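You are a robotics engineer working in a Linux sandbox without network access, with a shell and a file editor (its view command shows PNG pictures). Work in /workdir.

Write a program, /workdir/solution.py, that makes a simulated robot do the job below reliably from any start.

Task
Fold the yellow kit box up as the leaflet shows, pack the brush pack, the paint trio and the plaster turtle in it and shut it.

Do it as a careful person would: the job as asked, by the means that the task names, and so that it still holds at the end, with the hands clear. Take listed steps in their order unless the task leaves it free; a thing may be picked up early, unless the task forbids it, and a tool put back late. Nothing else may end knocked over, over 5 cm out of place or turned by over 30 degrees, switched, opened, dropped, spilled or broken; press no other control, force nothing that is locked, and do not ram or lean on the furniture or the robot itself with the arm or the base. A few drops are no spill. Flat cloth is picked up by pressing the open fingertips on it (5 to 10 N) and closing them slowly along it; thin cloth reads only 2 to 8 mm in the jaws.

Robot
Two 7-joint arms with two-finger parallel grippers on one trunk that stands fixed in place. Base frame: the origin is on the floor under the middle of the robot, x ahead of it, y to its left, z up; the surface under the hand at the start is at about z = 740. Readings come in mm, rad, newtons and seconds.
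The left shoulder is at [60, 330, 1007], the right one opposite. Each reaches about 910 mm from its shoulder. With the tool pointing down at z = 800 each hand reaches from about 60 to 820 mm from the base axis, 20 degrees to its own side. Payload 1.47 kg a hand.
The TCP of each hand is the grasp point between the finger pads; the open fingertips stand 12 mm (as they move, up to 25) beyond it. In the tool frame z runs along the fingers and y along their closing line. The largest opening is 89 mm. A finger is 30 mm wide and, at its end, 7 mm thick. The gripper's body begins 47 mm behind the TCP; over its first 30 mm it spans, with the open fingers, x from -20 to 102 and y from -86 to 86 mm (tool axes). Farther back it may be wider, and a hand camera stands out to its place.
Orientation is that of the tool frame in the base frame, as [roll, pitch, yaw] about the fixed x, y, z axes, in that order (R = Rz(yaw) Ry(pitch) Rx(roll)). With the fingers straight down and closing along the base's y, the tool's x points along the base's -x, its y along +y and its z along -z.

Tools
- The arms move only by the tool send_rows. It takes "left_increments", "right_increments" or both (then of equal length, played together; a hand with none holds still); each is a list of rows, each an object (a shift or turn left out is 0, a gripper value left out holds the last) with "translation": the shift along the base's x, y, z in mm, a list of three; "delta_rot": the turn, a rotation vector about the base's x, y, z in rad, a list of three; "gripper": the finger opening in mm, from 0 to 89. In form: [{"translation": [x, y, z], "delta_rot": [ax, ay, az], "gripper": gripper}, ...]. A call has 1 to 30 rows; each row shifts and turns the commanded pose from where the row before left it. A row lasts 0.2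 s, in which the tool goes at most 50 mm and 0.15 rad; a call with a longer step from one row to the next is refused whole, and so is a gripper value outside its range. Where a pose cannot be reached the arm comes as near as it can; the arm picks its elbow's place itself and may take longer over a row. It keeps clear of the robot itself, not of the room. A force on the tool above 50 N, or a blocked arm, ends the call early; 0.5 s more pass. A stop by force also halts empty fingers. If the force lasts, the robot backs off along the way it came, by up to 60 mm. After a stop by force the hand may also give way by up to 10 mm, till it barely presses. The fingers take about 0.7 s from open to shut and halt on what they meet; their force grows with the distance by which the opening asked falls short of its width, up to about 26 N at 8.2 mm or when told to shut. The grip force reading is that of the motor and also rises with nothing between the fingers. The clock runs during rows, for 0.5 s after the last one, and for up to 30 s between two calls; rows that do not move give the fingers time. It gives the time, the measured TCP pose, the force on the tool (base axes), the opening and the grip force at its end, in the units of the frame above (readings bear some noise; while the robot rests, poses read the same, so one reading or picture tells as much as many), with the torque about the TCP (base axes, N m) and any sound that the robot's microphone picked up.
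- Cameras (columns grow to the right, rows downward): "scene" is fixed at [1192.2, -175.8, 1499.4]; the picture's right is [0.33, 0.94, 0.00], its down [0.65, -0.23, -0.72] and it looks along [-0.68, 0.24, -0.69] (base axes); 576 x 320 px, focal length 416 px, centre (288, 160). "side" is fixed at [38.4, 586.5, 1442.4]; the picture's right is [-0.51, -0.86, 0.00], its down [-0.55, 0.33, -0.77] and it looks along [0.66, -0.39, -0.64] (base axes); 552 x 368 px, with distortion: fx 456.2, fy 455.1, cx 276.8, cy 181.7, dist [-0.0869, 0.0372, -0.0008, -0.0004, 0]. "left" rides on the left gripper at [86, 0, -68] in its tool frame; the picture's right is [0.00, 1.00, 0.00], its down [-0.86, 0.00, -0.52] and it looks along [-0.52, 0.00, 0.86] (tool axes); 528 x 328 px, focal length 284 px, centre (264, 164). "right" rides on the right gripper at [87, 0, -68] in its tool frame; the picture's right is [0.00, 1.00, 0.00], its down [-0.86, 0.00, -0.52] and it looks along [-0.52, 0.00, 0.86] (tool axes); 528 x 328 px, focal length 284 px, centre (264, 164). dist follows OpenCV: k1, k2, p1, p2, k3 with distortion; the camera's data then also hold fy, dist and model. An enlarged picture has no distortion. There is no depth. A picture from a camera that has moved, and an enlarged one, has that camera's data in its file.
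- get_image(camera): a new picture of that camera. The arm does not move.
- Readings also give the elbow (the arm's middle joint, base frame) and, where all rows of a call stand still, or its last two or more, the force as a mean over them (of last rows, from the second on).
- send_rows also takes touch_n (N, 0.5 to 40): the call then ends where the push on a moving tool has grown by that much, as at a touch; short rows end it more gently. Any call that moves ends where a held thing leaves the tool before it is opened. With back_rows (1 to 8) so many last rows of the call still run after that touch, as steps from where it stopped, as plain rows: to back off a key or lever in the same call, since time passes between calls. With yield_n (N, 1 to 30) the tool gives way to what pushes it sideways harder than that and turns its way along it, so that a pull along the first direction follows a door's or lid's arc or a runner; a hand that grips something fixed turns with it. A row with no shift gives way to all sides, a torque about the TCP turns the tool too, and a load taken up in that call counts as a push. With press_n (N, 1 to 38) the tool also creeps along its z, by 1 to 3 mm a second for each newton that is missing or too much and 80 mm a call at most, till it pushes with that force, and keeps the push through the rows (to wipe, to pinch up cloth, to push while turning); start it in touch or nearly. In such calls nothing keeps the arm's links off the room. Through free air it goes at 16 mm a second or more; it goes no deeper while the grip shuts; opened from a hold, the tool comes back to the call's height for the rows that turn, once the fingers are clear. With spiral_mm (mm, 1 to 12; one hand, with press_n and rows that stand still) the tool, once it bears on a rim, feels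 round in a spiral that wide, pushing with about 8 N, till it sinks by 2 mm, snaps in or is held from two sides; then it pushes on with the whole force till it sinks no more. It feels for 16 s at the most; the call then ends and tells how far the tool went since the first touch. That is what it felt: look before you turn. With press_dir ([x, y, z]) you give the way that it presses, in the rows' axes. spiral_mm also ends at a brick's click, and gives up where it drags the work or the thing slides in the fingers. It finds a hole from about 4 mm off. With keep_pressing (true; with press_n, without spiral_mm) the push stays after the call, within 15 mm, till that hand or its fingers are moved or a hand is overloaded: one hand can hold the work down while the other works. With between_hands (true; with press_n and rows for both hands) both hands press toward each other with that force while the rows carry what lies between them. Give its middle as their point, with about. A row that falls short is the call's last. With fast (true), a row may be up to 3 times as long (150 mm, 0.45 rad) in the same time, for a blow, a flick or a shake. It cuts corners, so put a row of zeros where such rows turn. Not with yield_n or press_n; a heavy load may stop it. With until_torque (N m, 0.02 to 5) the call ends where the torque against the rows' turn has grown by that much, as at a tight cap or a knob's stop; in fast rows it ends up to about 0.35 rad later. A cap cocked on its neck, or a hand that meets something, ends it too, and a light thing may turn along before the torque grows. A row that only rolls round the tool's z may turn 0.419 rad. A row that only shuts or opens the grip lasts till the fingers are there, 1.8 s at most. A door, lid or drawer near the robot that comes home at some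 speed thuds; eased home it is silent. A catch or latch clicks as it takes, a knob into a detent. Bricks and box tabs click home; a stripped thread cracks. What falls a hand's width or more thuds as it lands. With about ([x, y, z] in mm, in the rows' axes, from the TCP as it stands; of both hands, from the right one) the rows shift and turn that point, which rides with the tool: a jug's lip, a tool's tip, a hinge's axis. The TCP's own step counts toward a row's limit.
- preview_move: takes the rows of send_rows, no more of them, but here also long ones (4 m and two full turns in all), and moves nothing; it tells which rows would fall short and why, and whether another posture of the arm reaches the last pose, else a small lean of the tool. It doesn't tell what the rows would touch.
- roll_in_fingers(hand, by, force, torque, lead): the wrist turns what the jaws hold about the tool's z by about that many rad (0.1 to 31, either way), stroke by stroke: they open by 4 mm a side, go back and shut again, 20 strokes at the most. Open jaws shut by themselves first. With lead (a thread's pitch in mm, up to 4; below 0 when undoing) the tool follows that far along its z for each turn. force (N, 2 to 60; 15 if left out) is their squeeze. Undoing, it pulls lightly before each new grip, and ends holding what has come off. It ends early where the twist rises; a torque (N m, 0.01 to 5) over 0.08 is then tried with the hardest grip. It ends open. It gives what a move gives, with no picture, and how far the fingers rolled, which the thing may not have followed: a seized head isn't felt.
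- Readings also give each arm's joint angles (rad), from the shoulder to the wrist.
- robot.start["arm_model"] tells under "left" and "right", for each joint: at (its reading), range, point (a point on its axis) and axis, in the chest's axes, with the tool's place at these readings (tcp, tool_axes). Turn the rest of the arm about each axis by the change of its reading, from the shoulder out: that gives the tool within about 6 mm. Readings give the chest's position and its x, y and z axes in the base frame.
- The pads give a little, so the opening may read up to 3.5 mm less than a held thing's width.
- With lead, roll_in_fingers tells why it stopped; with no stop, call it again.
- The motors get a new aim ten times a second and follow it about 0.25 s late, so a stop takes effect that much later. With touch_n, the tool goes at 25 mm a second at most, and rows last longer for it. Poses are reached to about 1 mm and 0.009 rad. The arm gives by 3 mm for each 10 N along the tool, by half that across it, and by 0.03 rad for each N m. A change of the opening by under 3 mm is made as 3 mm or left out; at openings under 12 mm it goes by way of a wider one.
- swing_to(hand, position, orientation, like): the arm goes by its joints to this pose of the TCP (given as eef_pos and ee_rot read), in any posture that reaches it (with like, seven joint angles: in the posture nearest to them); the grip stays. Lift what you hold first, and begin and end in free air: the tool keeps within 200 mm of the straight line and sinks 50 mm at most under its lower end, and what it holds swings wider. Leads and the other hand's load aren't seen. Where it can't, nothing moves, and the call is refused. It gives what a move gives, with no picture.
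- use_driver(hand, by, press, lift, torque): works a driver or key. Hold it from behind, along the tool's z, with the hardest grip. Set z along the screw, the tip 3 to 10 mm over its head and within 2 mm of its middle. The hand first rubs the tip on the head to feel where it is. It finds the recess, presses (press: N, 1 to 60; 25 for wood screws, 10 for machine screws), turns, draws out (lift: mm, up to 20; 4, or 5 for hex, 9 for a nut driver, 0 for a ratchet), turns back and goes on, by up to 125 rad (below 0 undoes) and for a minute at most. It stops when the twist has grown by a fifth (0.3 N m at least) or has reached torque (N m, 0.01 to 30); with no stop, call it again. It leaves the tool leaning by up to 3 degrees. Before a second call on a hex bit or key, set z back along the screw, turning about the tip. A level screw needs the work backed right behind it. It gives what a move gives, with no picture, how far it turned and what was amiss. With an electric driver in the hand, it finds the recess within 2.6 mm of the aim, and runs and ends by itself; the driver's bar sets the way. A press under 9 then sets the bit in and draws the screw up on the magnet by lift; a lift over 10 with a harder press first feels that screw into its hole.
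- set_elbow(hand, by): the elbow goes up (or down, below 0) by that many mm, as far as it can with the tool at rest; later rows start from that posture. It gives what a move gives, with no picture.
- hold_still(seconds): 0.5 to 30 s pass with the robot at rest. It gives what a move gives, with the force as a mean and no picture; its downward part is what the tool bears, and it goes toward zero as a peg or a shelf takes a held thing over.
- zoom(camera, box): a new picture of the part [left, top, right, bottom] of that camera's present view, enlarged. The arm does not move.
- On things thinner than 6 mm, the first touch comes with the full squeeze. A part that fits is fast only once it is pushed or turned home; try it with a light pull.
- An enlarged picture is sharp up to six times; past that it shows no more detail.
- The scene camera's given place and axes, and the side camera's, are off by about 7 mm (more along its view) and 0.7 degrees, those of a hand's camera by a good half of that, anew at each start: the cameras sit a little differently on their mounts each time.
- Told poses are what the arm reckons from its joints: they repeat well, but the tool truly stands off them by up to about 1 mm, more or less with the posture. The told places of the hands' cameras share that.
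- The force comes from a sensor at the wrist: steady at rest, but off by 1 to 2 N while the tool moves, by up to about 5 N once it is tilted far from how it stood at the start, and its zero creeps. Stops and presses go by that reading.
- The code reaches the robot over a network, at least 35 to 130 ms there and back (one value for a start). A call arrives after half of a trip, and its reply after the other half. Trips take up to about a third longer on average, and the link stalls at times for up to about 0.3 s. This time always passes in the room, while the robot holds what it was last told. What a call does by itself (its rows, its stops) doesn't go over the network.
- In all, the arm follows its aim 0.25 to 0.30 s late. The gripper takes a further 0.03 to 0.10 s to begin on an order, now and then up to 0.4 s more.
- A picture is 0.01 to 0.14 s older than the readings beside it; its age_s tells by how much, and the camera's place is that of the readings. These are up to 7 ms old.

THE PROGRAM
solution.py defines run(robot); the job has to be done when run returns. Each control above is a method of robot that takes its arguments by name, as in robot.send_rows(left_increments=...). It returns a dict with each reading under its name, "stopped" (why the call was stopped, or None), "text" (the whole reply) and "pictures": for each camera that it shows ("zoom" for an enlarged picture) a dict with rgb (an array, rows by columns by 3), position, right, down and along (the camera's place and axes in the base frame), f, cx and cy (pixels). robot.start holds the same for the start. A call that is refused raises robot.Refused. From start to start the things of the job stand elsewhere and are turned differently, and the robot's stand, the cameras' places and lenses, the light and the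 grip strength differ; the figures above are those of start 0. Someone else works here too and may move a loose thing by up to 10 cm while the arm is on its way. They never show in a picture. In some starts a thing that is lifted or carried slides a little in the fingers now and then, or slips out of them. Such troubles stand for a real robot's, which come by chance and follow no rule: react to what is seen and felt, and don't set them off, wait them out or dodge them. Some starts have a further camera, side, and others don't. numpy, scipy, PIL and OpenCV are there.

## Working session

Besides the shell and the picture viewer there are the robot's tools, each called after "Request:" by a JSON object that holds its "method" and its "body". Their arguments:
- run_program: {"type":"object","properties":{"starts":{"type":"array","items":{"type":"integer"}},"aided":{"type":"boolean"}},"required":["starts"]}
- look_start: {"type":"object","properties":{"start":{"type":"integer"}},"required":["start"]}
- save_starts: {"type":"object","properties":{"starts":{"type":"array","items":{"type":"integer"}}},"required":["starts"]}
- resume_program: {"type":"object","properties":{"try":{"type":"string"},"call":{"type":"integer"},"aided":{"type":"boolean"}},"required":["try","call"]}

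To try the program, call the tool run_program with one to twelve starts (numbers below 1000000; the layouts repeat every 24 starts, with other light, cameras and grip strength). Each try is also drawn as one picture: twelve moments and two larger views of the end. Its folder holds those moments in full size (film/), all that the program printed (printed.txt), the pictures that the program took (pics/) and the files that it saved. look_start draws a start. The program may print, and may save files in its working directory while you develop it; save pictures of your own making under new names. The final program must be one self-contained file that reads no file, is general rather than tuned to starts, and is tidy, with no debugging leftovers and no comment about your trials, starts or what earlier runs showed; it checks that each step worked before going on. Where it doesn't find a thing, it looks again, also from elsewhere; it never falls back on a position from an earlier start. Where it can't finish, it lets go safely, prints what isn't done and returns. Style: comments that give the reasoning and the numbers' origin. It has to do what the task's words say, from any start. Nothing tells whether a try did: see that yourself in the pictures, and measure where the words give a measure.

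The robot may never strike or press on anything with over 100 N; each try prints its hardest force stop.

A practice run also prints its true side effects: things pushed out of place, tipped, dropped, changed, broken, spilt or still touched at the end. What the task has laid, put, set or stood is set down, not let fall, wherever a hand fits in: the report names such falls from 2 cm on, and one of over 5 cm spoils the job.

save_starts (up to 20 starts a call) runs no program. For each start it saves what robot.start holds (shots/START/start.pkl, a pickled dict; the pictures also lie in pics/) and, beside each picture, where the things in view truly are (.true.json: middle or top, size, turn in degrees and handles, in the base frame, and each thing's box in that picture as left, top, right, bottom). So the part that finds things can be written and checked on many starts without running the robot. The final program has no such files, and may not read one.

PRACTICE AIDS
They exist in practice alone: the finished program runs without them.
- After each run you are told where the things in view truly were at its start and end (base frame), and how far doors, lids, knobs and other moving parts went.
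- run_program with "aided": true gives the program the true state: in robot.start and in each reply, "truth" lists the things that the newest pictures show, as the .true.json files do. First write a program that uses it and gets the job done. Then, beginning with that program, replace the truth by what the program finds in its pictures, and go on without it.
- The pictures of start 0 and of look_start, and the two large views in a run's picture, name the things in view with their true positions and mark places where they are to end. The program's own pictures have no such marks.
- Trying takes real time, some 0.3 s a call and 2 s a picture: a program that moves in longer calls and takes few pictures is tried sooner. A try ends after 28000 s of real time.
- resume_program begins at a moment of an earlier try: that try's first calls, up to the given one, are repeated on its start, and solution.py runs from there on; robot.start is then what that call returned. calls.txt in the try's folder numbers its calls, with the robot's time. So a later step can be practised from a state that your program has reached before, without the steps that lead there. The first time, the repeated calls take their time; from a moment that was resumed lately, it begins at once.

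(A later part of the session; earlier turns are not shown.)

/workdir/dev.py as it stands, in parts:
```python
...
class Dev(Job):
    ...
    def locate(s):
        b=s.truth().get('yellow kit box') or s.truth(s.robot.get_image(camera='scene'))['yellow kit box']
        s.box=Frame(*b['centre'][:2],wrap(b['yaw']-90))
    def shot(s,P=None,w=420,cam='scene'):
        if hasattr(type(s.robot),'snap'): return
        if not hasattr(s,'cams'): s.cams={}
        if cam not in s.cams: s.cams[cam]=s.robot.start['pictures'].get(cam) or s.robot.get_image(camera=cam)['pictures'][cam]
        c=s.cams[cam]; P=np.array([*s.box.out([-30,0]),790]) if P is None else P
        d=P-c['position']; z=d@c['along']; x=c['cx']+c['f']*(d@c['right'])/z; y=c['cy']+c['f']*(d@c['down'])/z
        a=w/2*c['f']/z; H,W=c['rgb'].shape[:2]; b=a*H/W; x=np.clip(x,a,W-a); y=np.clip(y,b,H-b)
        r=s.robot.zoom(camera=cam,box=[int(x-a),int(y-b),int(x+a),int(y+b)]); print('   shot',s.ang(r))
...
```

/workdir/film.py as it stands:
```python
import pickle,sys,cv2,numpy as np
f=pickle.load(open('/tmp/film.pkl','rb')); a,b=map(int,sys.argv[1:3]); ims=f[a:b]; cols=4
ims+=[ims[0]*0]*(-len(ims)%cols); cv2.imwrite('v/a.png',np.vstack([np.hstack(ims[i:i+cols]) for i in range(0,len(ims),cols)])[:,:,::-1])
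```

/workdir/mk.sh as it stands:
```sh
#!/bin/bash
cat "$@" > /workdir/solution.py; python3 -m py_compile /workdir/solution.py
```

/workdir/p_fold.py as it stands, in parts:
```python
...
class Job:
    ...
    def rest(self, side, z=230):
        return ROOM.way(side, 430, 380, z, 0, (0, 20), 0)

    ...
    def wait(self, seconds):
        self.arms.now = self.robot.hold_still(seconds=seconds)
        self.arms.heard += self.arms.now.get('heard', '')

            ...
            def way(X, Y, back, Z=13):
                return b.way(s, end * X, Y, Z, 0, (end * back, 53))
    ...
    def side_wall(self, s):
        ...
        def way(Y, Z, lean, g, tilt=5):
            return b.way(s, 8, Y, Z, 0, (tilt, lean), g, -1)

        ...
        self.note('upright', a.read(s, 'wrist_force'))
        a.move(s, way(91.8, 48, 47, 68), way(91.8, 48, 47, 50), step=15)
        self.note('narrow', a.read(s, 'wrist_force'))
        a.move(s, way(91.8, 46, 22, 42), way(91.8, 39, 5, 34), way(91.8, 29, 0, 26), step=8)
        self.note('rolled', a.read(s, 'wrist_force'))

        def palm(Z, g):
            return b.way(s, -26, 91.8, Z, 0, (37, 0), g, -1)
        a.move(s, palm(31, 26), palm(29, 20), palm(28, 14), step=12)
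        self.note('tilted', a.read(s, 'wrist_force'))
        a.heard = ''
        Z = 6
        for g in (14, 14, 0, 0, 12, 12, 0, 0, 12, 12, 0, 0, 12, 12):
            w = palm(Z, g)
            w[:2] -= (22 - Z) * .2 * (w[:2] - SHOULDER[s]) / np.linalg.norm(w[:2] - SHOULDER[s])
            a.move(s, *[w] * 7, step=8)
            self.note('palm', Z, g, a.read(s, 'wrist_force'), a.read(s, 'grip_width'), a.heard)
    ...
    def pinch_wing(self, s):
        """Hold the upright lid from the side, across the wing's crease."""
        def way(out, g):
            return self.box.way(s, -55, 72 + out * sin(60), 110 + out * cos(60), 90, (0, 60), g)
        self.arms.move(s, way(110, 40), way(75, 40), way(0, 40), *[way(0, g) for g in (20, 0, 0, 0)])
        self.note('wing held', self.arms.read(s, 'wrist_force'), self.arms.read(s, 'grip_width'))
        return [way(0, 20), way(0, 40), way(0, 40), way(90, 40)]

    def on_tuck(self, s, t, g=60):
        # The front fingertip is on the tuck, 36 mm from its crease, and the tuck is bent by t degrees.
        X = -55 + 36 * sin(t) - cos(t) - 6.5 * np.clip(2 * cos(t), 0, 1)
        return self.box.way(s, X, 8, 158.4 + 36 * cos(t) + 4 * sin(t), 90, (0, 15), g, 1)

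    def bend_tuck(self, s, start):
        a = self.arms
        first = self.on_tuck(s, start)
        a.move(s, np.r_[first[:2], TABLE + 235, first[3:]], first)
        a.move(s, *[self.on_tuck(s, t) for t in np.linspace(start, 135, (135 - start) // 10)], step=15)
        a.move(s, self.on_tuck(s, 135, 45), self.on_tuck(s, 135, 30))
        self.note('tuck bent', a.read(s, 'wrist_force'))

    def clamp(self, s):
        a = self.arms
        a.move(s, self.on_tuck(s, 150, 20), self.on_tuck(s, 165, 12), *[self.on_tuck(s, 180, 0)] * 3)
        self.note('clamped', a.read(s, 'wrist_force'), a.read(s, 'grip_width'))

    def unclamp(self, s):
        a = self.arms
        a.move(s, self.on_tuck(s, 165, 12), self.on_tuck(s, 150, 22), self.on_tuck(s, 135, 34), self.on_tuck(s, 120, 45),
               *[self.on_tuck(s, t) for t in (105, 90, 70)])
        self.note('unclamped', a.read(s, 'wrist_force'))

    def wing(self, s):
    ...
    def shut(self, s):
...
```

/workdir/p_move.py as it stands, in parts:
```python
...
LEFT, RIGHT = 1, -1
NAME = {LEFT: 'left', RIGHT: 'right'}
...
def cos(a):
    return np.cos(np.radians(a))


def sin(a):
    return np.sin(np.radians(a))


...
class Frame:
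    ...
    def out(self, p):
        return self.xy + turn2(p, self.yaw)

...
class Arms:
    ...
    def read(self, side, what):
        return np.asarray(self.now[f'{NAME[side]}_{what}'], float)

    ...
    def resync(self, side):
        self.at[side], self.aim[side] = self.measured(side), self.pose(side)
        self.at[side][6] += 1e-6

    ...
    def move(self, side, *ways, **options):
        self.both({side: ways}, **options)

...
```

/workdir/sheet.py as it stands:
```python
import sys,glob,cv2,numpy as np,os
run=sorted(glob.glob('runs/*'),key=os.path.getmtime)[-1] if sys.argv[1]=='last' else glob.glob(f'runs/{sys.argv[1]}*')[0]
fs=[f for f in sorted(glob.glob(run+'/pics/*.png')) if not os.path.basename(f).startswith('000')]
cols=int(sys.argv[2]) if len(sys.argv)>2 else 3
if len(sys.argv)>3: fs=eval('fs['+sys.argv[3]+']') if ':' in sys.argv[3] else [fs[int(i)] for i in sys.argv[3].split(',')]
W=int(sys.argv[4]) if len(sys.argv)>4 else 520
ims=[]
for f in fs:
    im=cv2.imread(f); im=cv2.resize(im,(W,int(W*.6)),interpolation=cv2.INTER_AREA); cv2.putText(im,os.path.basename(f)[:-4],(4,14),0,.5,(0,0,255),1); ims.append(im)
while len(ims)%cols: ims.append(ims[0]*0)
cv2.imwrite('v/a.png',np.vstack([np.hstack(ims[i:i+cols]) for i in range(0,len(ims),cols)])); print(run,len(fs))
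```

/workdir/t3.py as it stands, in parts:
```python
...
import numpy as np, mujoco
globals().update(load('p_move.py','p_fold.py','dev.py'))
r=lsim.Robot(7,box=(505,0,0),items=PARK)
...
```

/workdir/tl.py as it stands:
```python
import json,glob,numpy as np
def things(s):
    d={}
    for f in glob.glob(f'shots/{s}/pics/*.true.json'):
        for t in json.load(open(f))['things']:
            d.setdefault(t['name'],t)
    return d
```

Request:
{"method": "resume_program", "body": {"try": "045_start17", "call": 143, "aided": true}}

```text
start 17: the program ran to its end; ended at 328 s after 40 calls; force stops 0; side effects: none; picture: runs/046_start17/film.png
truly, at the start (base frame, mm): yellow kit box middle [646.0, -32.0, 741.0], turned 113.0 degrees; brush pack middle [734.0, -356.0, 748.0], turned -97.0 degrees; yellow kit box inside top [643.0, -33.0, 742.0], turned 113.0 degrees; paint trio middle [621.0, -321.0, 749.0], turned 135.0 degrees; plaster turtle middle [585.0, 272.0, 749.0], turned 16.0 degrees; yellow kit box right inner wall middle [577.0, 133.0, 741.0], turned to 0.0 degrees (shut 90.0, open 0.0); yellow kit box left lid wing middle [539.0, -189.0, 741.0], turned to 0.0 degrees (shut 90.0, open 0.0); yellow kit box tuck flap middle [430.0, -123.0, 741.0], turned to -0.0 degrees (shut 90.0, open 0.0); yellow kit box right back ear middle [531.0, 40.0, 741.0], turned to 0.0 degrees (shut 90.0, open 0.0); yellow kit box right lid wing middle [459.0, 1.0, 741.0], turned to 0.0 degrees (shut 90.0, open 0.0); yellow kit box right wall top middle [588.0, 106.0, 741.0], turned to 0.0 degrees (shut 90.0, open 0.0); yellow kit box lid middle [500.0, -94.0, 741.0], turned to -0.0 degrees (shut 90.0, open 0.0); yellow kit box right outer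 wall middle [600.0, 78.0, 741.0], turned to -0.0 degrees (shut 90.0, open 0.0); yellow kit box left back ear middle [618.0, -164.0, 741.0], turned to 0.0 degrees (shut 90.0, open 0.0); yellow kit box back wall middle [573.0, -63.0, 741.0], turned to -0.0 degrees (shut 90.0, open 0.0); yellow kit box right front ear middle [675.0, 101.0, 741.0], turned to -0.0 degrees (shut 90.0, open 0.0)
truly, at the end (base frame, mm): yellow kit box middle [495.0, 7.0, 741.0], turned 95.0 degrees; brush pack middle [734.0, -356.0, 748.0], turned -97.0 degrees; yellow kit box inside top [491.0, 7.0, 742.0], turned 95.0 degrees; paint trio middle [621.0, -321.0, 749.0], turned 135.0 degrees; plaster turtle middle [585.0, 272.0, 749.0], turned 16.0 degrees; yellow kit box right lid wing middle [434.0, 106.0, 849.0], turned to 0.6 degrees (shut 90.0, open 0.0); yellow kit box left lid wing middle [450.0, -100.0, 849.0], turned to -1.1 degrees (shut 90.0, open 0.0); yellow kit box right wall top middle [488.0, 96.0, 797.0], turned to 87.9 degrees (shut 90.0, open 0.0); yellow kit box right outer wall middle [488.0, 98.0, 769.0], turned to 89.5 degrees (shut 90.0, open 0.0); yellow kit box left wall top middle [502.0, -81.0, 797.0], turned to 95.6 degrees (shut 90.0, open 0.0); yellow kit box right back ear middle [458.0, 93.0, 768.0], turned to 89.5 degrees (shut 90.0, open 0.0); yellow kit box right inner wall middle [488.0, 93.0, 770.0], turned to 91.4 degrees (shut 90.0, open 0.0); yellow kit box right front ear middle [518.0, 98.0, 768.0], turned to 89.5 degrees (shut 90.0, open 0.0); yellow kit box left back ear middle [473.0, -83.0, 768.0], turned to 89.5 degrees (shut 90.0, open 0.0); yellow kit box left outer wall middle [503.0, -83.0, 769.0], turned to 89.6 degrees (shut 90.0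, open 0.0); yellow kit box left inner wall middle [502.0, -78.0, 769.0], turned to 84.3 degrees (shut 90.0, open 0.0)
truly, parts that move: yellow kit box right inner wall turns from 90 (shut) to 0 (open) degrees: 0 at the start, 0 to 106.4 on the way, 91.4 at the end; yellow kit box left lid wing turns from 90 (shut) to 0 (open) degrees: 0 at the start, -1.2 to 0 on the way, -1.1 at the end; yellow kit box tuck flap turns from 90 (shut) to 0 (open) degrees: -0 at the start, -0 to 3.8 on the way, 3.7 at the end; yellow kit box right back ear turns from 90 (shut) to 0 (open) degrees: 0 at the start, 0 to 95.5 on the way, 89.5 at the end; yellow kit box right lid wing turns from 90 (shut) to 0 (open) degrees: 0 at the start, 0 to 0.7 on the way, 0.6 at the end; yellow kit box right wall top turns from 90 (shut) to 0 (open) degrees: 0 at the start, -4.6 to 100.1 on the way, 87.9 at the end; yellow kit box lid turns from 90 (shut) to 0 (open) degrees: -0 at the start, -0 to 0.8 on the way, 0.3 at the end; yellow kit box right outer wall turns from 90 (shut) to 0 (open) degrees: -0 at the start, -0.1 to 90.9 on the way, 89.5 at the end
inched [-0.9  1.7  0.1] 2.0 | LFe=92 RFe=89 LBe=90 RBe=89 F=89 LO=8 LT=14 LI=54 RO=90 RT=88 RI=91 box=498,6,0,5,0
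290 outer up [-2.9 -1.7  3.6] | LFe=92 RFe=89 LBe=90 RBe=89 LO=88 LT=-5 LI=6 RO=90 RT=88 RI=91 box=498,6,0,5,0
293 open [ 0.9 -0.6  1.1] | LFe=92 RFe=89 LBe=90 RBe=89 F=89 LO=90 LI=20 RO=90 RT=88 RI=91 box=498,6,0,5,0
293 over 86 [ 0.7 -1.5  0.8] | LFe=92 RFe=89 LBe=91 RBe=89 F=89 LO=90 LT=6 LI=28 RO=90 RT=88 RI=91 box=498,6,0,5,0
294 over 80 [-0.7 -4.   3.3] | LFe=92 RFe=89 LBe=92 RBe=89 F=89 LO=90 LT=17 LI=44 RO=90 RT=88 RI=91 box=498,6,0,5,0
295 over 74 [-0.1 -1.4  4.1] | LFe=92 RFe=89 RBe=89 F=89 LO=90 LT=47 LI=43 RO=90 RT=88 RI=91 box=498,6,0,5,0
296 over 68 [1.2 0.6 2.4] | LFe=92 RFe=89 RBe=89 F=89 LO=90 LT=67 LI=44 RO=90 RT=88 RI=91 box=498,6,0,5,0
297 over 63 [0.2 0.2 3.1] | LFe=92 RFe=89 RBe=89 F=89 LO=87 LT=85 LI=41 RO=90 RT=88 RI=91 box=498,6,0,5,0
297 over 59 [-0.4  0.6  1.6] | LFe=89 RFe=89 RBe=89 F=89 B=88 LO=88 LT=90 LI=50 RO=90 RT=88 RI=91 box=498,6,0,5,0
298 over 57 [0.4 0.8 1.2] | LFe=89 RFe=89 RBe=89 F=89 B=88 LO=89 LT=100 LI=48 RO=90 RT=88 RI=91 box=498,6,0,5,0
303 behind [ 0.3  0.2 -0.3] | LFe=89 RFe=89 LBe=89 RBe=89 F=89 LO=50 LT=55 LI=25 RO=90 RT=88 RI=91 box=498,6,0,5,0
304 upright [ 0.  -0.7 -0.3] | LFe=89 RFe=89 LBe=89 RBe=89 F=89 LO=89 LT=55 LI=25 RO=90 RT=88 RI=91 box=498,6,0,5,0
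305 narrow [-0.1 -0.2  0.3] | LFe=91 RFe=89 LBe=90 RBe=89 F=89 LO=90 LT=55 LI=25 RO=90 RT=88 RI=91 box=498,6,0,5,0
308 rolled [ 1.2 -2.   2.5] | LFe=91 RFe=89 LBe=91 RBe=89 F=89 LO=90 LT=102 LI=44 RO=90 RT=88 RI=91 box=498,6,0,5,0
310 tilted [2.8 0.8 6.3] | LFe=89 RFe=89 LBe=89 RBe=89 F=89 LO=90 LT=101 LI=62 RO=90 RT=88 RI=91 box=497,6,0,5,0
312 palm 6 14 [-1.4 -2.  32. ] 19.2  | LFe=89 RFe=89 LBe=89 RBe=89 F=89 LO=89 LT=100 LI=63 RO=90 RT=88 RI=91 box=497,6,0,5,0
314 palm 6.0 14 [-1.2 -1.7 31.3] 19.2  | LFe=89 RFe=89 LBe=89 RBe=89 F=89 LO=89 LT=100 LI=64 RO=90 RT=88 RI=91 box=497,6,0,5,0
316 palm 5.65 0 [ 4.4  3.7 21.4] 6.4  | LFe=90 RFe=89 LBe=90 RBe=89 F=89 LO=90 LT=78 LI=103 RO=90 RT=88 RI=91 box=497,6,0,5,0
318 palm 0.6500000000000004 0 [-0.1  2.  26.5] 6.4 click, click | LFe=89 RFe=89 LBe=89 RBe=89 F=89 LO=90 LT=89 LI=92 RO=90 RT=88 RI=91 box=497,6,0,4,0 heard:click, click
322 locked click, click | LFe=90 RFe=89 RBe=89 F=89 LO=90 LT=96 LI=84 RO=90 RT=88 RI=91 box=497,6,0,4,0
327 end | RFe=90 LBe=90 RBe=90 LO=90 LT=96 LI=84 RO=90 RT=88 RI=91 box=495,7,0,5,0
   shot RFe=90 LBe=90 RBe=90 LO=90 LI=84 RO=90 RT=88 RI=91 Tk=4 box=495,7,0,5,0
```

```bash
cd /workdir
tail -3 runs/046_start17/calls.txt; python3 - <<'E'
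from tl import things
import numpy as np
E=[350,450,350,400,300,400,400,350,350,350,400,350,400,350,300,350,250,350,400,350,400,300,450,400]
for s in range(24):
    t=things(s); b=t['yellow kit box']; o=f"{s:2d} e{E[s]} box {b['centre'][0]:.0f},{b['centre'][1]:.0f},{(b['yaw']-90+180)%360-180:.0f}"
    for n in('brush pack','paint trio','plaster turtle'):
        if n not in t: o+=' ?'; continue
        c=t[n]['centre']; o+=f" | {c[0]:.0f},{c[1]:.0f},{t[n]['yaw']:.0f} r{np.hypot(c[0]-60,abs(c[1])-330):.0f}"
    print(o)
t=things(0)
for n in t:
    if 'kit box ' not in n or 'inside' in n: print(t[n])
E
```

```text
181 327.4 s send_rows
182 327.5 s get_image
183 327.5 s zoom
 0 e350 box 539,91,175 | 620,-279,111 r562 | 637,-112,174 r617 | 620,464,172 r576
 1 e450 box 593,106,67 | 586,-363,-113 r527 | 623,-197,176 r578 | 536,336,-46 r476
 2 e350 box 538,-58,-75 | 594,-276,134 r537 | 425,-288,-95 r367 | 590,325,37 r530
 3 e400 box 611,27,96 | 684,-324,-142 r624 | 496,-341,-108 r436 | 623,270,-40 r566
 4 e300 box 510,-16,141 | 445,-342,70 r385 | 587,-387,108 r530 | 535,275,120 r478
 5 e400 box 539,-201,-63 | 759,-379,-41 r701 | 562,-403,130 r507 | 717,131,-1 r686
 6 e400 box 582,88,124 | 726,-296,-91 r667 | 599,-296,166 r540 | 617,304,31 r558
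 7 e350 box 548,30,144 | 501,-236,145 r451 | 691,-254,29 r636 | 553,285,145 r495
 8 e350 box 482,-216,-129 | 735,-396,93 r678 | 643,-424,53 r591 | 583,197,-38 r540
 9 e350 box 532,-116,-177 | 695,-331,130 r635 | 701,-184,-114 r657 | 614,262,-45 r558
10 e400 box 506,-190,-164 | 835,-331,-36 r775 | 675,-371,92 r616 | 628,143,177 r598
11 e350 box 604,106,27 | 688,-213,-84 r639 | 551,-262,94 r496 | 438,342,35 r378
12 e400 box 590,-32,58 | 768,-345,-139 r708 | 574,-314,-55 r514 | 672,154,24 r637
13 e350 box 460,10,173 | 620,-250,-126 r566 | 428,-319,179 r368 | 620,368,134 r561
14 e300 box 508,171,97 | 669,-300,-66 r610 | 571,-233,28 r520 | 705,368,30 r646
15 e350 box 558,35,-145 | 681,-233,141 r629 | 439,-193,19 r403 | 676,311,130 r616
16 e250 box 406,-30,154 | 619,-242,68 r566 | 474,-299,-92 r415 | 383,315,-20 r323
17 e350 box 646,-32,23 | 734,-356,-97 r675 | 621,-321,135 r561 | 585,272,16 r528
18 e400 box 637,67,-37 | 663,-201,-61 r617 | 591,-231,81 r540 | 504,350,-128 r444
19 e350 box 578,-49,-25 | 733,-272,-142 r675 | 587,-420,29 r535 | 469,231,105 r421
20 e400 box 599,-18,-116 | 604,-223,16 r554 | 767,-219,-16 r716 | 680,388,76 r623
21 e300 box 532,-1,77 | 658,-302,59 r599 | 429,-290,-41 r371 | 410,228,47 r365
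22 e450 box 626,-76,-161 | 650,-423,-122 r597 | 504,-266,-59 r449 | 587,248,-142 r533
23 e400 box 612,-47,54 | 702,-435,-61 r651 | 781,-272,64 r723 | 587,356,35 r528
{'name': 'yellow kit box', 'centre': [539.0, 91.0, 741.0], 'size': [181.0, 104.0, 2.0], 'yaw': -95.0, 'tilt': 0, 'foot_top_z': [740.0, 742.0], 'box': [308, 203, 406, 261]}
{'name': 'brush pack', 'centre': [620.0, -279.0, 748.0], 'size': [115.0, 22.0, 16.0], 'yaw': 111.0, 'tilt': 0, 'foot_top_z': [740.0, 756.0]}
{'name': 'yellow kit box inside', 'top': [543.0, 91.0, 742.0], 'size': [142.0, 78.0], 'yaw': -95.0}
{'name': 'paint trio', 'centre': [637.0, -112.0, 749.0], 'size': [74.0, 22.0, 18.0], 'yaw': 174.0, 'tilt': 0, 'foot_top_z': [740.0, 758.0], 'box': [387, 162, 410, 184]}
{'name': 'plaster turtle', 'centre': [620.0, 464.0, 749.0], 'size': [57.0, 48.0, 19.0], 'yaw': 172.0, 'tilt': 0, 'foot_top_z': [740.0, 759.0], 'box': [163, 259, 190, 284]}
```

```bash
cd /workdir; python3 film.py 0 20; cat tl.py; cat ortho.py
```

```text
import json,glob,numpy as np
def things(s):
    d={}
    for f in glob.glob(f'shots/{s}/pics/*.true.json'):
        for t in json.load(open(f))['things']:
            d.setdefault(t['name'],t)
    return d
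import cv2,numpy as np,json
def load(f):
    c=json.load(open(f.replace('.png','.json'))); c={k:(np.array(v) if isinstance(v,list) else v) for k,v in c.items()}
    c['rgb']=cv2.imread(f)[:,:,::-1]; return c
def proj(c,P):
    d=P-c['position']; z=d@c['along']
    x=(d@c['right'])/z; y=(d@c['down'])/z
    if 'dist' in c:
        k1,k2,p1,p2,k3=c['dist']; r2=x*x+y*y; k=1+k1*r2+k2*r2*r2+k3*r2**3
        x,y=x*k+2*p1*x*y+p2*(r2+2*x*x),y*k+p1*(r2+2*y*y)+2*p2*x*y
    return c['cx']+c['f']*x, c['cy']+c.get('fy',c['f'])*y
def ortho(cs,c0,ang,u,v,res,z=741.8):
    U,V=np.meshgrid(np.arange(u[0],u[1],res),np.arange(v[1],v[0],-res))
    ev=np.array([np.cos(ang),np.sin(ang)]); eu=np.array([ev[1],-ev[0]])
    P=np.dstack([c0[0]+U*eu[0]+V*ev[0],c0[1]+U*eu[1]+V*ev[1],np.full_like(U,z)])
    acc=np.zeros(U.shape+(3,)); w=np.zeros(U.shape)
    for c in cs:
        x,y=proj(c,P); h,wd=c['rgb'].shape[:2]
        im=cv2.remap(np.ascontiguousarray(c['rgb']),(x-.5).astype('f4'),(y-.5).astype('f4'),cv2.INTER_CUBIC)
        m=((x>1)&(x<wd-1)&(y>1)&(y<h-1))*1.
        acc+=im*m[...,None]; w+=m
    return (acc/np.maximum(w,1e-6)[...,None]).astype('u1')
```

View /workdir/v/a.png

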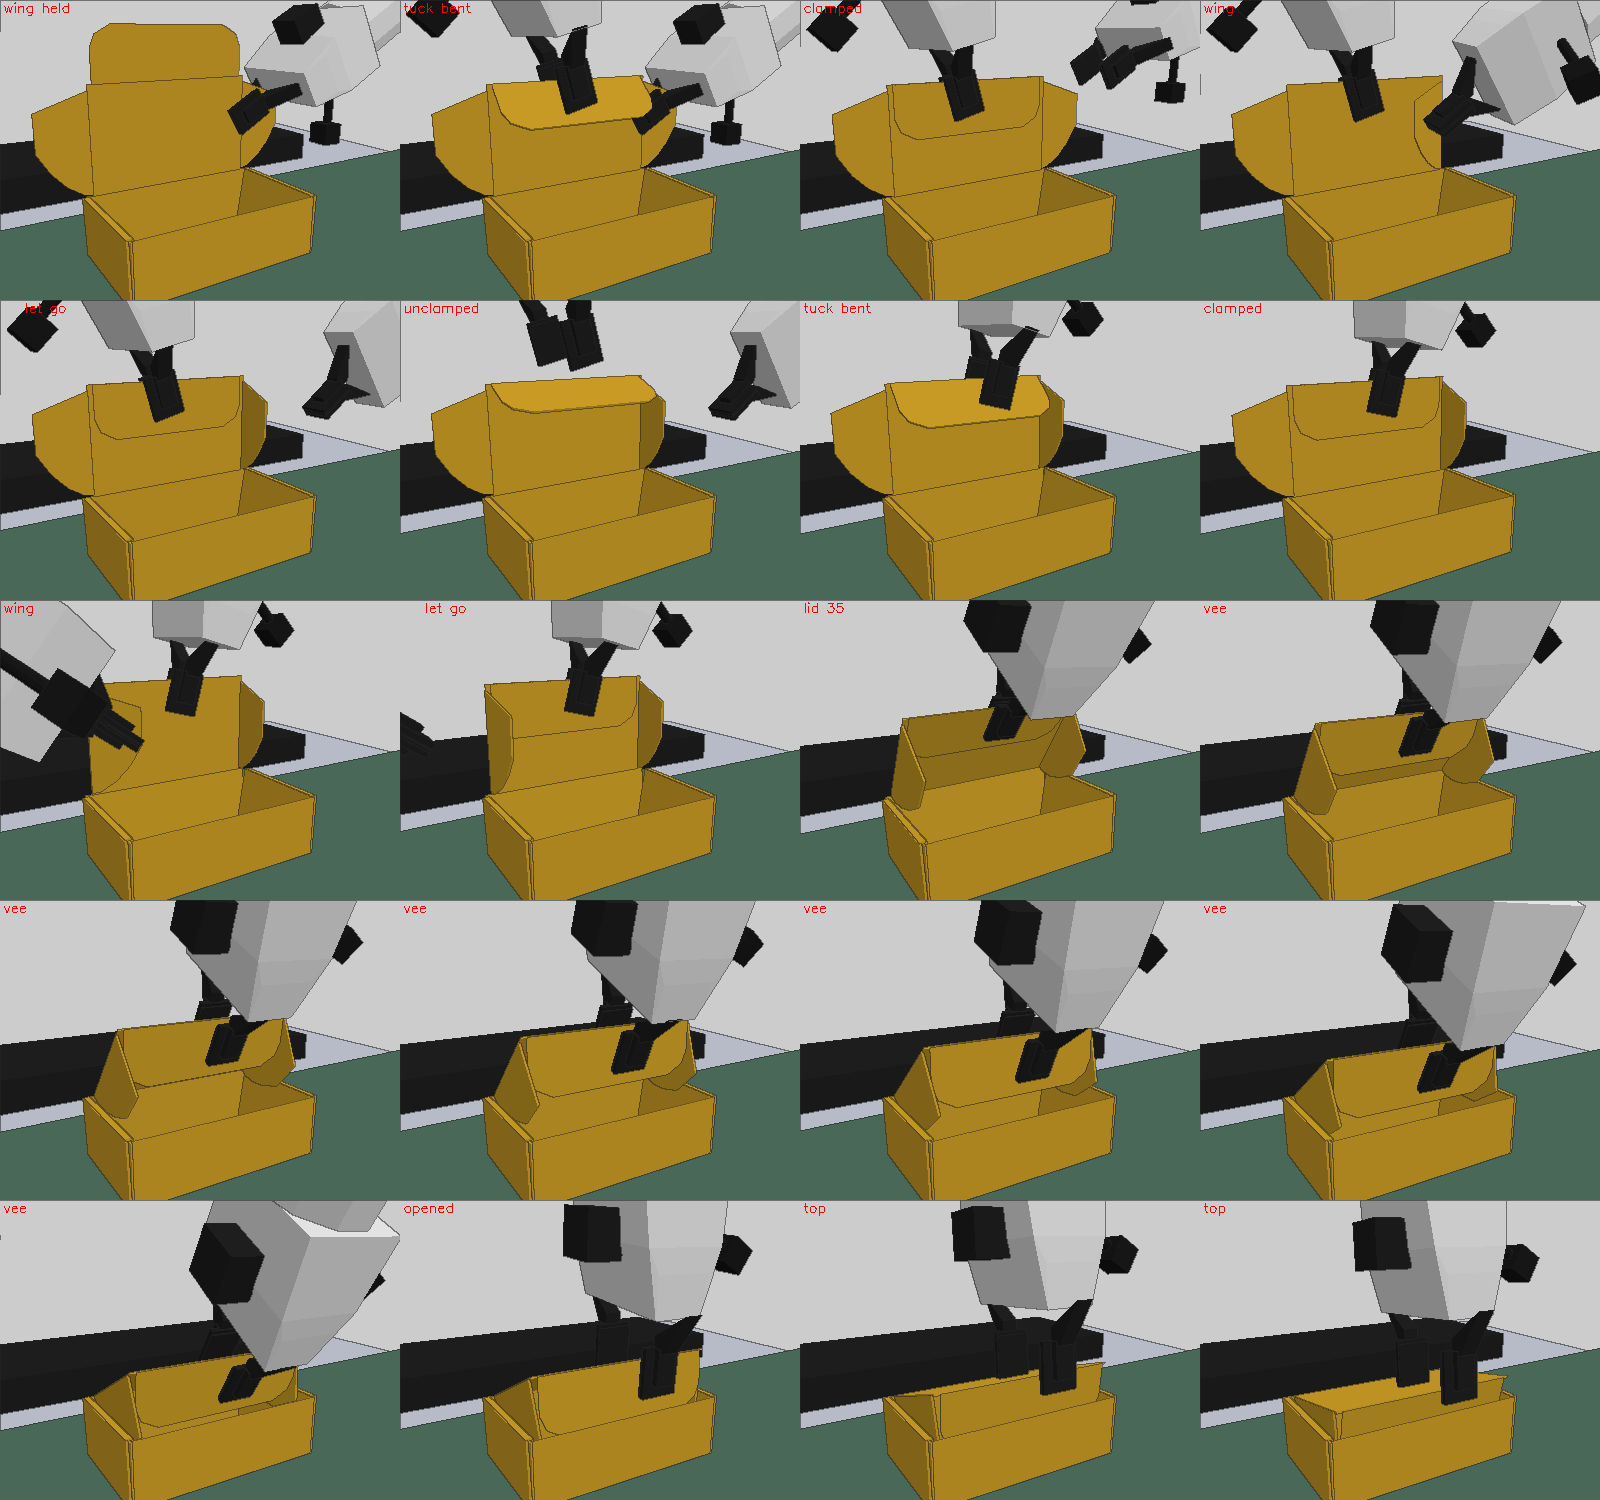

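```bash
cd /workdir; python3 - <<'E'
s=open('p_fold.py').read()
s=s.replace("a.move(s, palm(31, 26), palm(29, 20), palm(28, 14), step=12)","a.move(s, palm(31, 26), palm(33, 20), palm(35, 14), palm(35, 14), step=12)")
s=s.replace("158.4 + 36 * cos(t) + 4 * sin(t), 90","158.4 + 36 * cos(t) + 4 * sin(t) + (t > 170), 90")
open('p_fold.py','w').write(s)
E
cat > e17.py <<'E'
def main(j,a):
    loc=hasattr(type(j.robot),'snap')
    n0=j.note
    def note(*x):
        n0(*x)
        if x[0] in('wing held','tuck bent','   let go','lid 35','opened','shut'): j.shot(np.array([*j.box.out([0,0]),830]),400)
    j.note=note
    j.locate()
    if loc: j.robot.eye=np.array([330,-200,200]); j.robot.at=[0,0,100]; j.robot.f=450
    for s in NAME: a.at[s][3]=0; a.resync(s)
    back=j.pinch_wing(LEFT)
    j.bend_tuck(RIGHT,-15)
    a.move(LEFT,*back)
    j.clamp(RIGHT)
    j.wing(LEFT)
    j.unclamp(RIGHT); a.move(RIGHT,j.box.way(RIGHT,0,200,220,45,(0,40)))
    j.locate()
    a.move(LEFT,j.box.way(LEFT,0,150,230,60,(0,30)))
    j.bend_tuck(LEFT,70); j.clamp(LEFT)
    j.wing(RIGHT); a.move(RIGHT,j.rest(RIGHT))
    j.shut(LEFT); a.move(LEFT,j.rest(LEFT)); j.wait(5); j.note('shut')
E
./mk.sh p_move.py p_fold.py dev.py e17.py
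```

```text
(no output)
```

Request:
{"method": "resume_program", "body": {"try": "046_start17", "call": 181, "aided": true}}

```text
start 17: the program ran to its end; ended at 397 s after 42 calls; force stops 1, the hardest at 51 N; side effects: kit box lid is still touched; kit box flap is still touched; picture: runs/047_start17/film.png
truly, at the start (base frame, mm): yellow kit box middle [646.0, -32.0, 741.0], turned 113.0 degrees; brush pack middle [734.0, -356.0, 748.0], turned -97.0 degrees; yellow kit box inside top [643.0, -33.0, 742.0], turned 113.0 degrees; paint trio middle [621.0, -321.0, 749.0], turned 135.0 degrees; plaster turtle middle [585.0, 272.0, 749.0], turned 16.0 degrees; yellow kit box right inner wall middle [577.0, 133.0, 741.0], turned to 0.0 degrees (shut 90.0, open 0.0); yellow kit box left lid wing middle [539.0, -189.0, 741.0], turned to 0.0 degrees (shut 90.0, open 0.0); yellow kit box tuck flap middle [430.0, -123.0, 741.0], turned to -0.0 degrees (shut 90.0, open 0.0); yellow kit box right back ear middle [531.0, 40.0, 741.0], turned to 0.0 degrees (shut 90.0, open 0.0); yellow kit box right lid wing middle [459.0, 1.0, 741.0], turned to 0.0 degrees (shut 90.0, open 0.0); yellow kit box right wall top middle [588.0, 106.0, 741.0], turned to 0.0 degrees (shut 90.0, open 0.0); yellow kit box lid middle [500.0, -94.0, 741.0], turned to -0.0 degrees (shut 90.0, open 0.0); yellow kit box right outer wall middle [600.0, 78.0, 741.0], turned to -0.0 degrees (shut 90.0, open 0.0); yellow kit box left back ear middle [618.0, -164.0, 741.0], turned to 0.0 degrees (shut 90.0, open 0.0); yellow kit box back wall middle [573.0, -63.0, 741.0], turned to -0.0 degrees (shut 90.0, open 0.0); yellow kit box right front ear middle [675.0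, 101.0, 741.0], turned to -0.0 degrees (shut 90.0, open 0.0)
truly, at the end (base frame, mm): yellow kit box middle [550.0, 2.0, 741.0], turned 94.0 degrees; brush pack middle [734.0, -356.0, 748.0], turned -97.0 degrees; paint trio middle [621.0, -321.0, 749.0], turned 135.0 degrees; plaster turtle middle [585.0, 272.0, 749.0], turned 16.0 degrees; yellow kit box lid middle [507.0, -1.0, 847.0], turned to 7.9 degrees (shut 90.0, open 0.0); yellow kit box tuck flap middle [538.0, 1.0, 886.0], turned to 106.9 degrees (shut 90.0, open 0.0); yellow kit box right lid wing middle [519.0, 91.0, 846.0], turned to 64.7 degrees (shut 90.0, open 0.0); yellow kit box back wall middle [499.0, -2.0, 769.0], turned to 91.4 degrees (shut 90.0, open 0.0); yellow kit box right wall top middle [543.0, 90.0, 797.0], turned to 96.9 degrees (shut 90.0, open 0.0); yellow kit box left lid wing middle [533.0, -91.0, 845.0], turned to 65.4 degrees (shut 90.0, open 0.0); yellow kit box front wall middle [602.0, 6.0, 769.0], turned to 89.5 degrees (shut 90.0, open 0.0); yellow kit box right outer wall middle [543.0, 93.0, 769.0], turned to 89.6 degrees (shut 90.0, open 0.0); yellow kit box right front ear middle [572.0, 93.0, 768.0], turned to 89.5 degrees (shut 90.0, open 0.0); yellow kit box left back ear middle [528.0, -89.0, 767.0], turned to 89.5 degrees (shut 90.0, open 0.0); yellow kit box left outer wall middle [557.0, -89.0, 769.0], turned to 89.6 degrees (shut 90.0, open 0.0); yellow kit box left front ear middle [586.0, -84.0, 768.0], turned to 89.5 degrees (shut 90.0, open 0.0)
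truly, parts that move: yellow kit box right inner wall turns from 90 (shut) to 0 (open) degrees: 0 at the start, 0 to 91.4 on the way, 83.3 at the end; yellow kit box left lid wing turns from 90 (shut) to 0 (open) degrees: 0 at the start, -1.1 to 122.5 on the way, 65.4 at the end; yellow kit box tuck flap turns from 90 (shut) to 0 (open) degrees: -0 at the start, -0 to 172 on the way, 106.9 at the end; yellow kit box right back ear turns from 90 (shut) to 0 (open) degrees: 0 at the start, 0 to 89.5 on the way, 89.5 at the end; yellow kit box right lid wing turns from 90 (shut) to 0 (open) degrees: 0 at the start, -0.9 to 122.5 on the way, 64.7 at the end; yellow kit box right wall top turns from 90 (shut) to 0 (open) degrees: 0 at the start, 0 to 98.5 on the way, 96.9 at the end; yellow kit box lid turns from 90 (shut) to 0 (open) degrees: -0 at the start, -0 to 27.2 on the way, 7.9 at the end; yellow kit box right outer wall turns from 90 (shut) to 0 (open) degrees: -0 at the start, -0 to 89.7 on the way, 89.6 at the end
90 RT=88 RI=91 Lid=4 RW=70 Tk=172 box=487,6,0,5,0
358 unclamped [ 0.5 -0.8 -0.2] | RFe=90 RBe=90 B=90 LT=95 RO=90 RT=88 RI=91 RW=70 Tk=104 box=485,4,0,4,0
367 tuck bent [ 0.7 -0.3  0.4] | RBe=90 F=89 B=90 LT=95 RO=90 RT=88 RI=91 RW=70 Tk=136 box=485,4,3,4,3
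   shot RBe=90 F=89 B=90 LT=95 RO=90 RT=88 RI=91 RW=70 Tk=136 box=485,4,3,4,3
369 clamped [0.7 1.4 6.5] 6.8 | RBe=90 F=89 B=90 LT=95 RO=90 RT=88 RI=91 Lid=2 RW=70 Tk=172 box=485,4,3,5,3
374 wing [  7.7 -14.   -5. ] | LFe=90 LBe=90 F=90 B=90 LO=90 LT=95 RT=88 Lid=5 LW=122 RW=70 Tk=172 box=482,8,4,4,5
380    let go | LFe=90 LBe=90 RBe=90 B=90 LO=90 LT=95 RT=88 Lid=2 LW=70 RW=70 Tk=172 box=482,5,1,5,1
   shot LFe=90 LBe=90 RBe=90 B=90 LO=90 RT=88 RI=91 Lid=2 LW=70 RW=70 Tk=172 box=482,5,1,5,1
383 lid 35 [-2.1  4.  15.9] | RFe=89 RBe=90 F=90 B=91 RO=90 RT=98 RI=82 Lid=27 LW=69 RW=68 Tk=172 box=481,1,3,3,4
   shot RBe=90 F=90 B=91 LT=98 RO=90 RT=98 RI=82 Lid=27 LW=69 RW=68 Tk=172 box=481,1,3,3,4
385 vee 42 22 [-1.5  0.2  3.8] | RBe=90 F=90 B=91 LT=97 RO=90 RT=97 RI=83 Lid=26 LW=68 RW=67 Tk=166 box=504,3,0,4,0
386 vee 47 40 [-0.8 -0.6  3.3] | RBe=90 F=90 B=91 LT=97 RO=90 RT=97 RI=83 Lid=25 LW=67 RW=67 Tk=154 box=509,3,0,4,0
387 vee 52 56 [-0.6 -0.4  1.6] | RBe=90 F=90 B=91 LT=97 RO=90 RT=97 RI=83 Lid=22 LW=67 RW=67 Tk=145 box=519,4,0,4,0
388 vee 57 66 [-0.1  0.   0.6] | RFe=90 RBe=90 F=90 B=91 LT=97 RO=90 RT=97 RI=83 Lid=20 LW=67 RW=67 Tk=144 box=530,5,0,4,0
390 vee 62 68 [-0.4  0.1  1.3] | RFe=90 RBe=90 F=90 B=91 LT=97 RO=90 RT=97 RI=83 Lid=23 LW=67 RW=67 Tk=142 box=534,4,0,4,0
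391 vee 67 68 [-2.6  0.1  7.9] | RFe=89 RBe=90 F=90 B=91 LT=98 RO=90 RT=98 RI=83 Lid=26 LW=66 RW=65 Tk=143 box=538,4,0,4,0
393 opened [-1.9  0.  10.7] | RFe=90 RBe=90 F=90 B=91 LT=97 RO=90 RT=97 RI=83 Lid=14 LW=65 RW=65 Tk=110 box=541,3,0,4,0
   shot RFe=90 RBe=90 F=90 B=91 LO=90 RO=90 RT=97 RI=83 Lid=14 LW=65 RW=65 Tk=110 box=541,3,0,4,0
394 top 76 [-5.7  0.8 22.3] | RFe=90 LBe=90 RBe=90 F=90 B=91 RO=90 RT=97 RI=83 Lid=6 LW=65 RW=65 Tk=110 box=547,2,0,5,0
395 top 82 [-8.2  4.1 32.5] | RFe=90 LBe=90 RBe=90 F=90 B=91 RO=90 RT=97 RI=83 Lid=7 LW=65 RW=65 Tk=110 box=548,2,0,5,0
396 top 88 [-9.5  6.1 42.5] | RFe=90 LBe=90 RBe=90 F=90 B=91 RO=90 RT=97 RI=83 Lid=8 LW=65 RW=65 Tk=110 box=548,2,0,5,0
ERR ['main:574', 'shut:517', 'move:149', 'both:153'] Trouble('a move was cut short (stopped in row 1 (left hand): the force on the tool passed its limit at 51 N (the readings are from after the stop); the commanded pose is now the measured one)')
```

```bash
cd /workdir; cat > pp.sh <<'E'
#!/bin/bash
# print the log of the last run (or run $1) without the side wall angles
d=$( [ -n "$1" ] && ls -d runs/$1* | head -1 || ls -dt runs/* | head -1); sed -E 's/[LR][FB]e=[-0-9]+ //g; s/[LR][OTI]=[-0-9]+ //g' $d/printed.txt | grep -v '^   shot' | cut -c1-220
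E
chmod +x pp.sh; ./pp.sh; python3 sheet.py last 3 -9: 520
```

```text
333 wing held [ 0.2 -0.1 -0.2] 2.0 | F=89 B=89 Tk=4 box=492,7,0,5,0
341 tuck bent [ 1.1 -1.3  1.7] | B=90 Tk=133 box=490,6,0,4,0
344 clamped [ 0.8 -1.   7.3] 6.8 | F=89 B=90 Lid=5 Tk=172 box=492,7,2,4,2
351 wing [ 5.6 16.6 -5. ] | B=90 Lid=6 RW=122 Tk=172 box=488,2,2,6,3
356    let go | B=90 Lid=4 RW=70 Tk=172 box=487,6,0,5,0
358 unclamped [ 0.5 -0.8 -0.2] | B=90 RW=70 Tk=104 box=485,4,0,4,0
367 tuck bent [ 0.7 -0.3  0.4] | F=89 B=90 RW=70 Tk=136 box=485,4,3,4,3
369 clamped [0.7 1.4 6.5] 6.8 | F=89 B=90 Lid=2 RW=70 Tk=172 box=485,4,3,5,3
374 wing [  7.7 -14.   -5. ] | F=90 B=90 Lid=5 LW=122 RW=70 Tk=172 box=482,8,4,4,5
380    let go | B=90 Lid=2 LW=70 RW=70 Tk=172 box=482,5,1,5,1
383 lid 35 [-2.1  4.  15.9] | F=90 B=91 Lid=27 LW=69 RW=68 Tk=172 box=481,1,3,3,4
385 vee 42 22 [-1.5  0.2  3.8] | F=90 B=91 Lid=26 LW=68 RW=67 Tk=166 box=504,3,0,4,0
386 vee 47 40 [-0.8 -0.6  3.3] | F=90 B=91 Lid=25 LW=67 RW=67 Tk=154 box=509,3,0,4,0
387 vee 52 56 [-0.6 -0.4  1.6] | F=90 B=91 Lid=22 LW=67 RW=67 Tk=145 box=519,4,0,4,0
388 vee 57 66 [-0.1  0.   0.6] | F=90 B=91 Lid=20 LW=67 RW=67 Tk=144 box=530,5,0,4,0
390 vee 62 68 [-0.4  0.1  1.3] | F=90 B=91 Lid=23 LW=67 RW=67 Tk=142 box=534,4,0,4,0
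391 vee 67 68 [-2.6  0.1  7.9] | F=90 B=91 Lid=26 LW=66 RW=65 Tk=143 box=538,4,0,4,0
393 opened [-1.9  0.  10.7] | F=90 B=91 Lid=14 LW=65 RW=65 Tk=110 box=541,3,0,4,0
394 top 76 [-5.7  0.8 22.3] | F=90 B=91 Lid=6 LW=65 RW=65 Tk=110 box=547,2,0,5,0
395 top 82 [-8.2  4.1 32.5] | F=90 B=91 Lid=7 LW=65 RW=65 Tk=110 box=548,2,0,5,0
396 top 88 [-9.5  6.1 42.5] | F=90 B=91 Lid=8 LW=65 RW=65 Tk=110 box=548,2,0,5,0
ERR ['main:574', 'shut:517', 'move:149', 'both:153'] Trouble('a move was cut short (stopped in row 1 (left hand): the force on the tool passed its limit at 51 N (the readings are from after the stop); the commanded pose 
runs/047_start17 8
```

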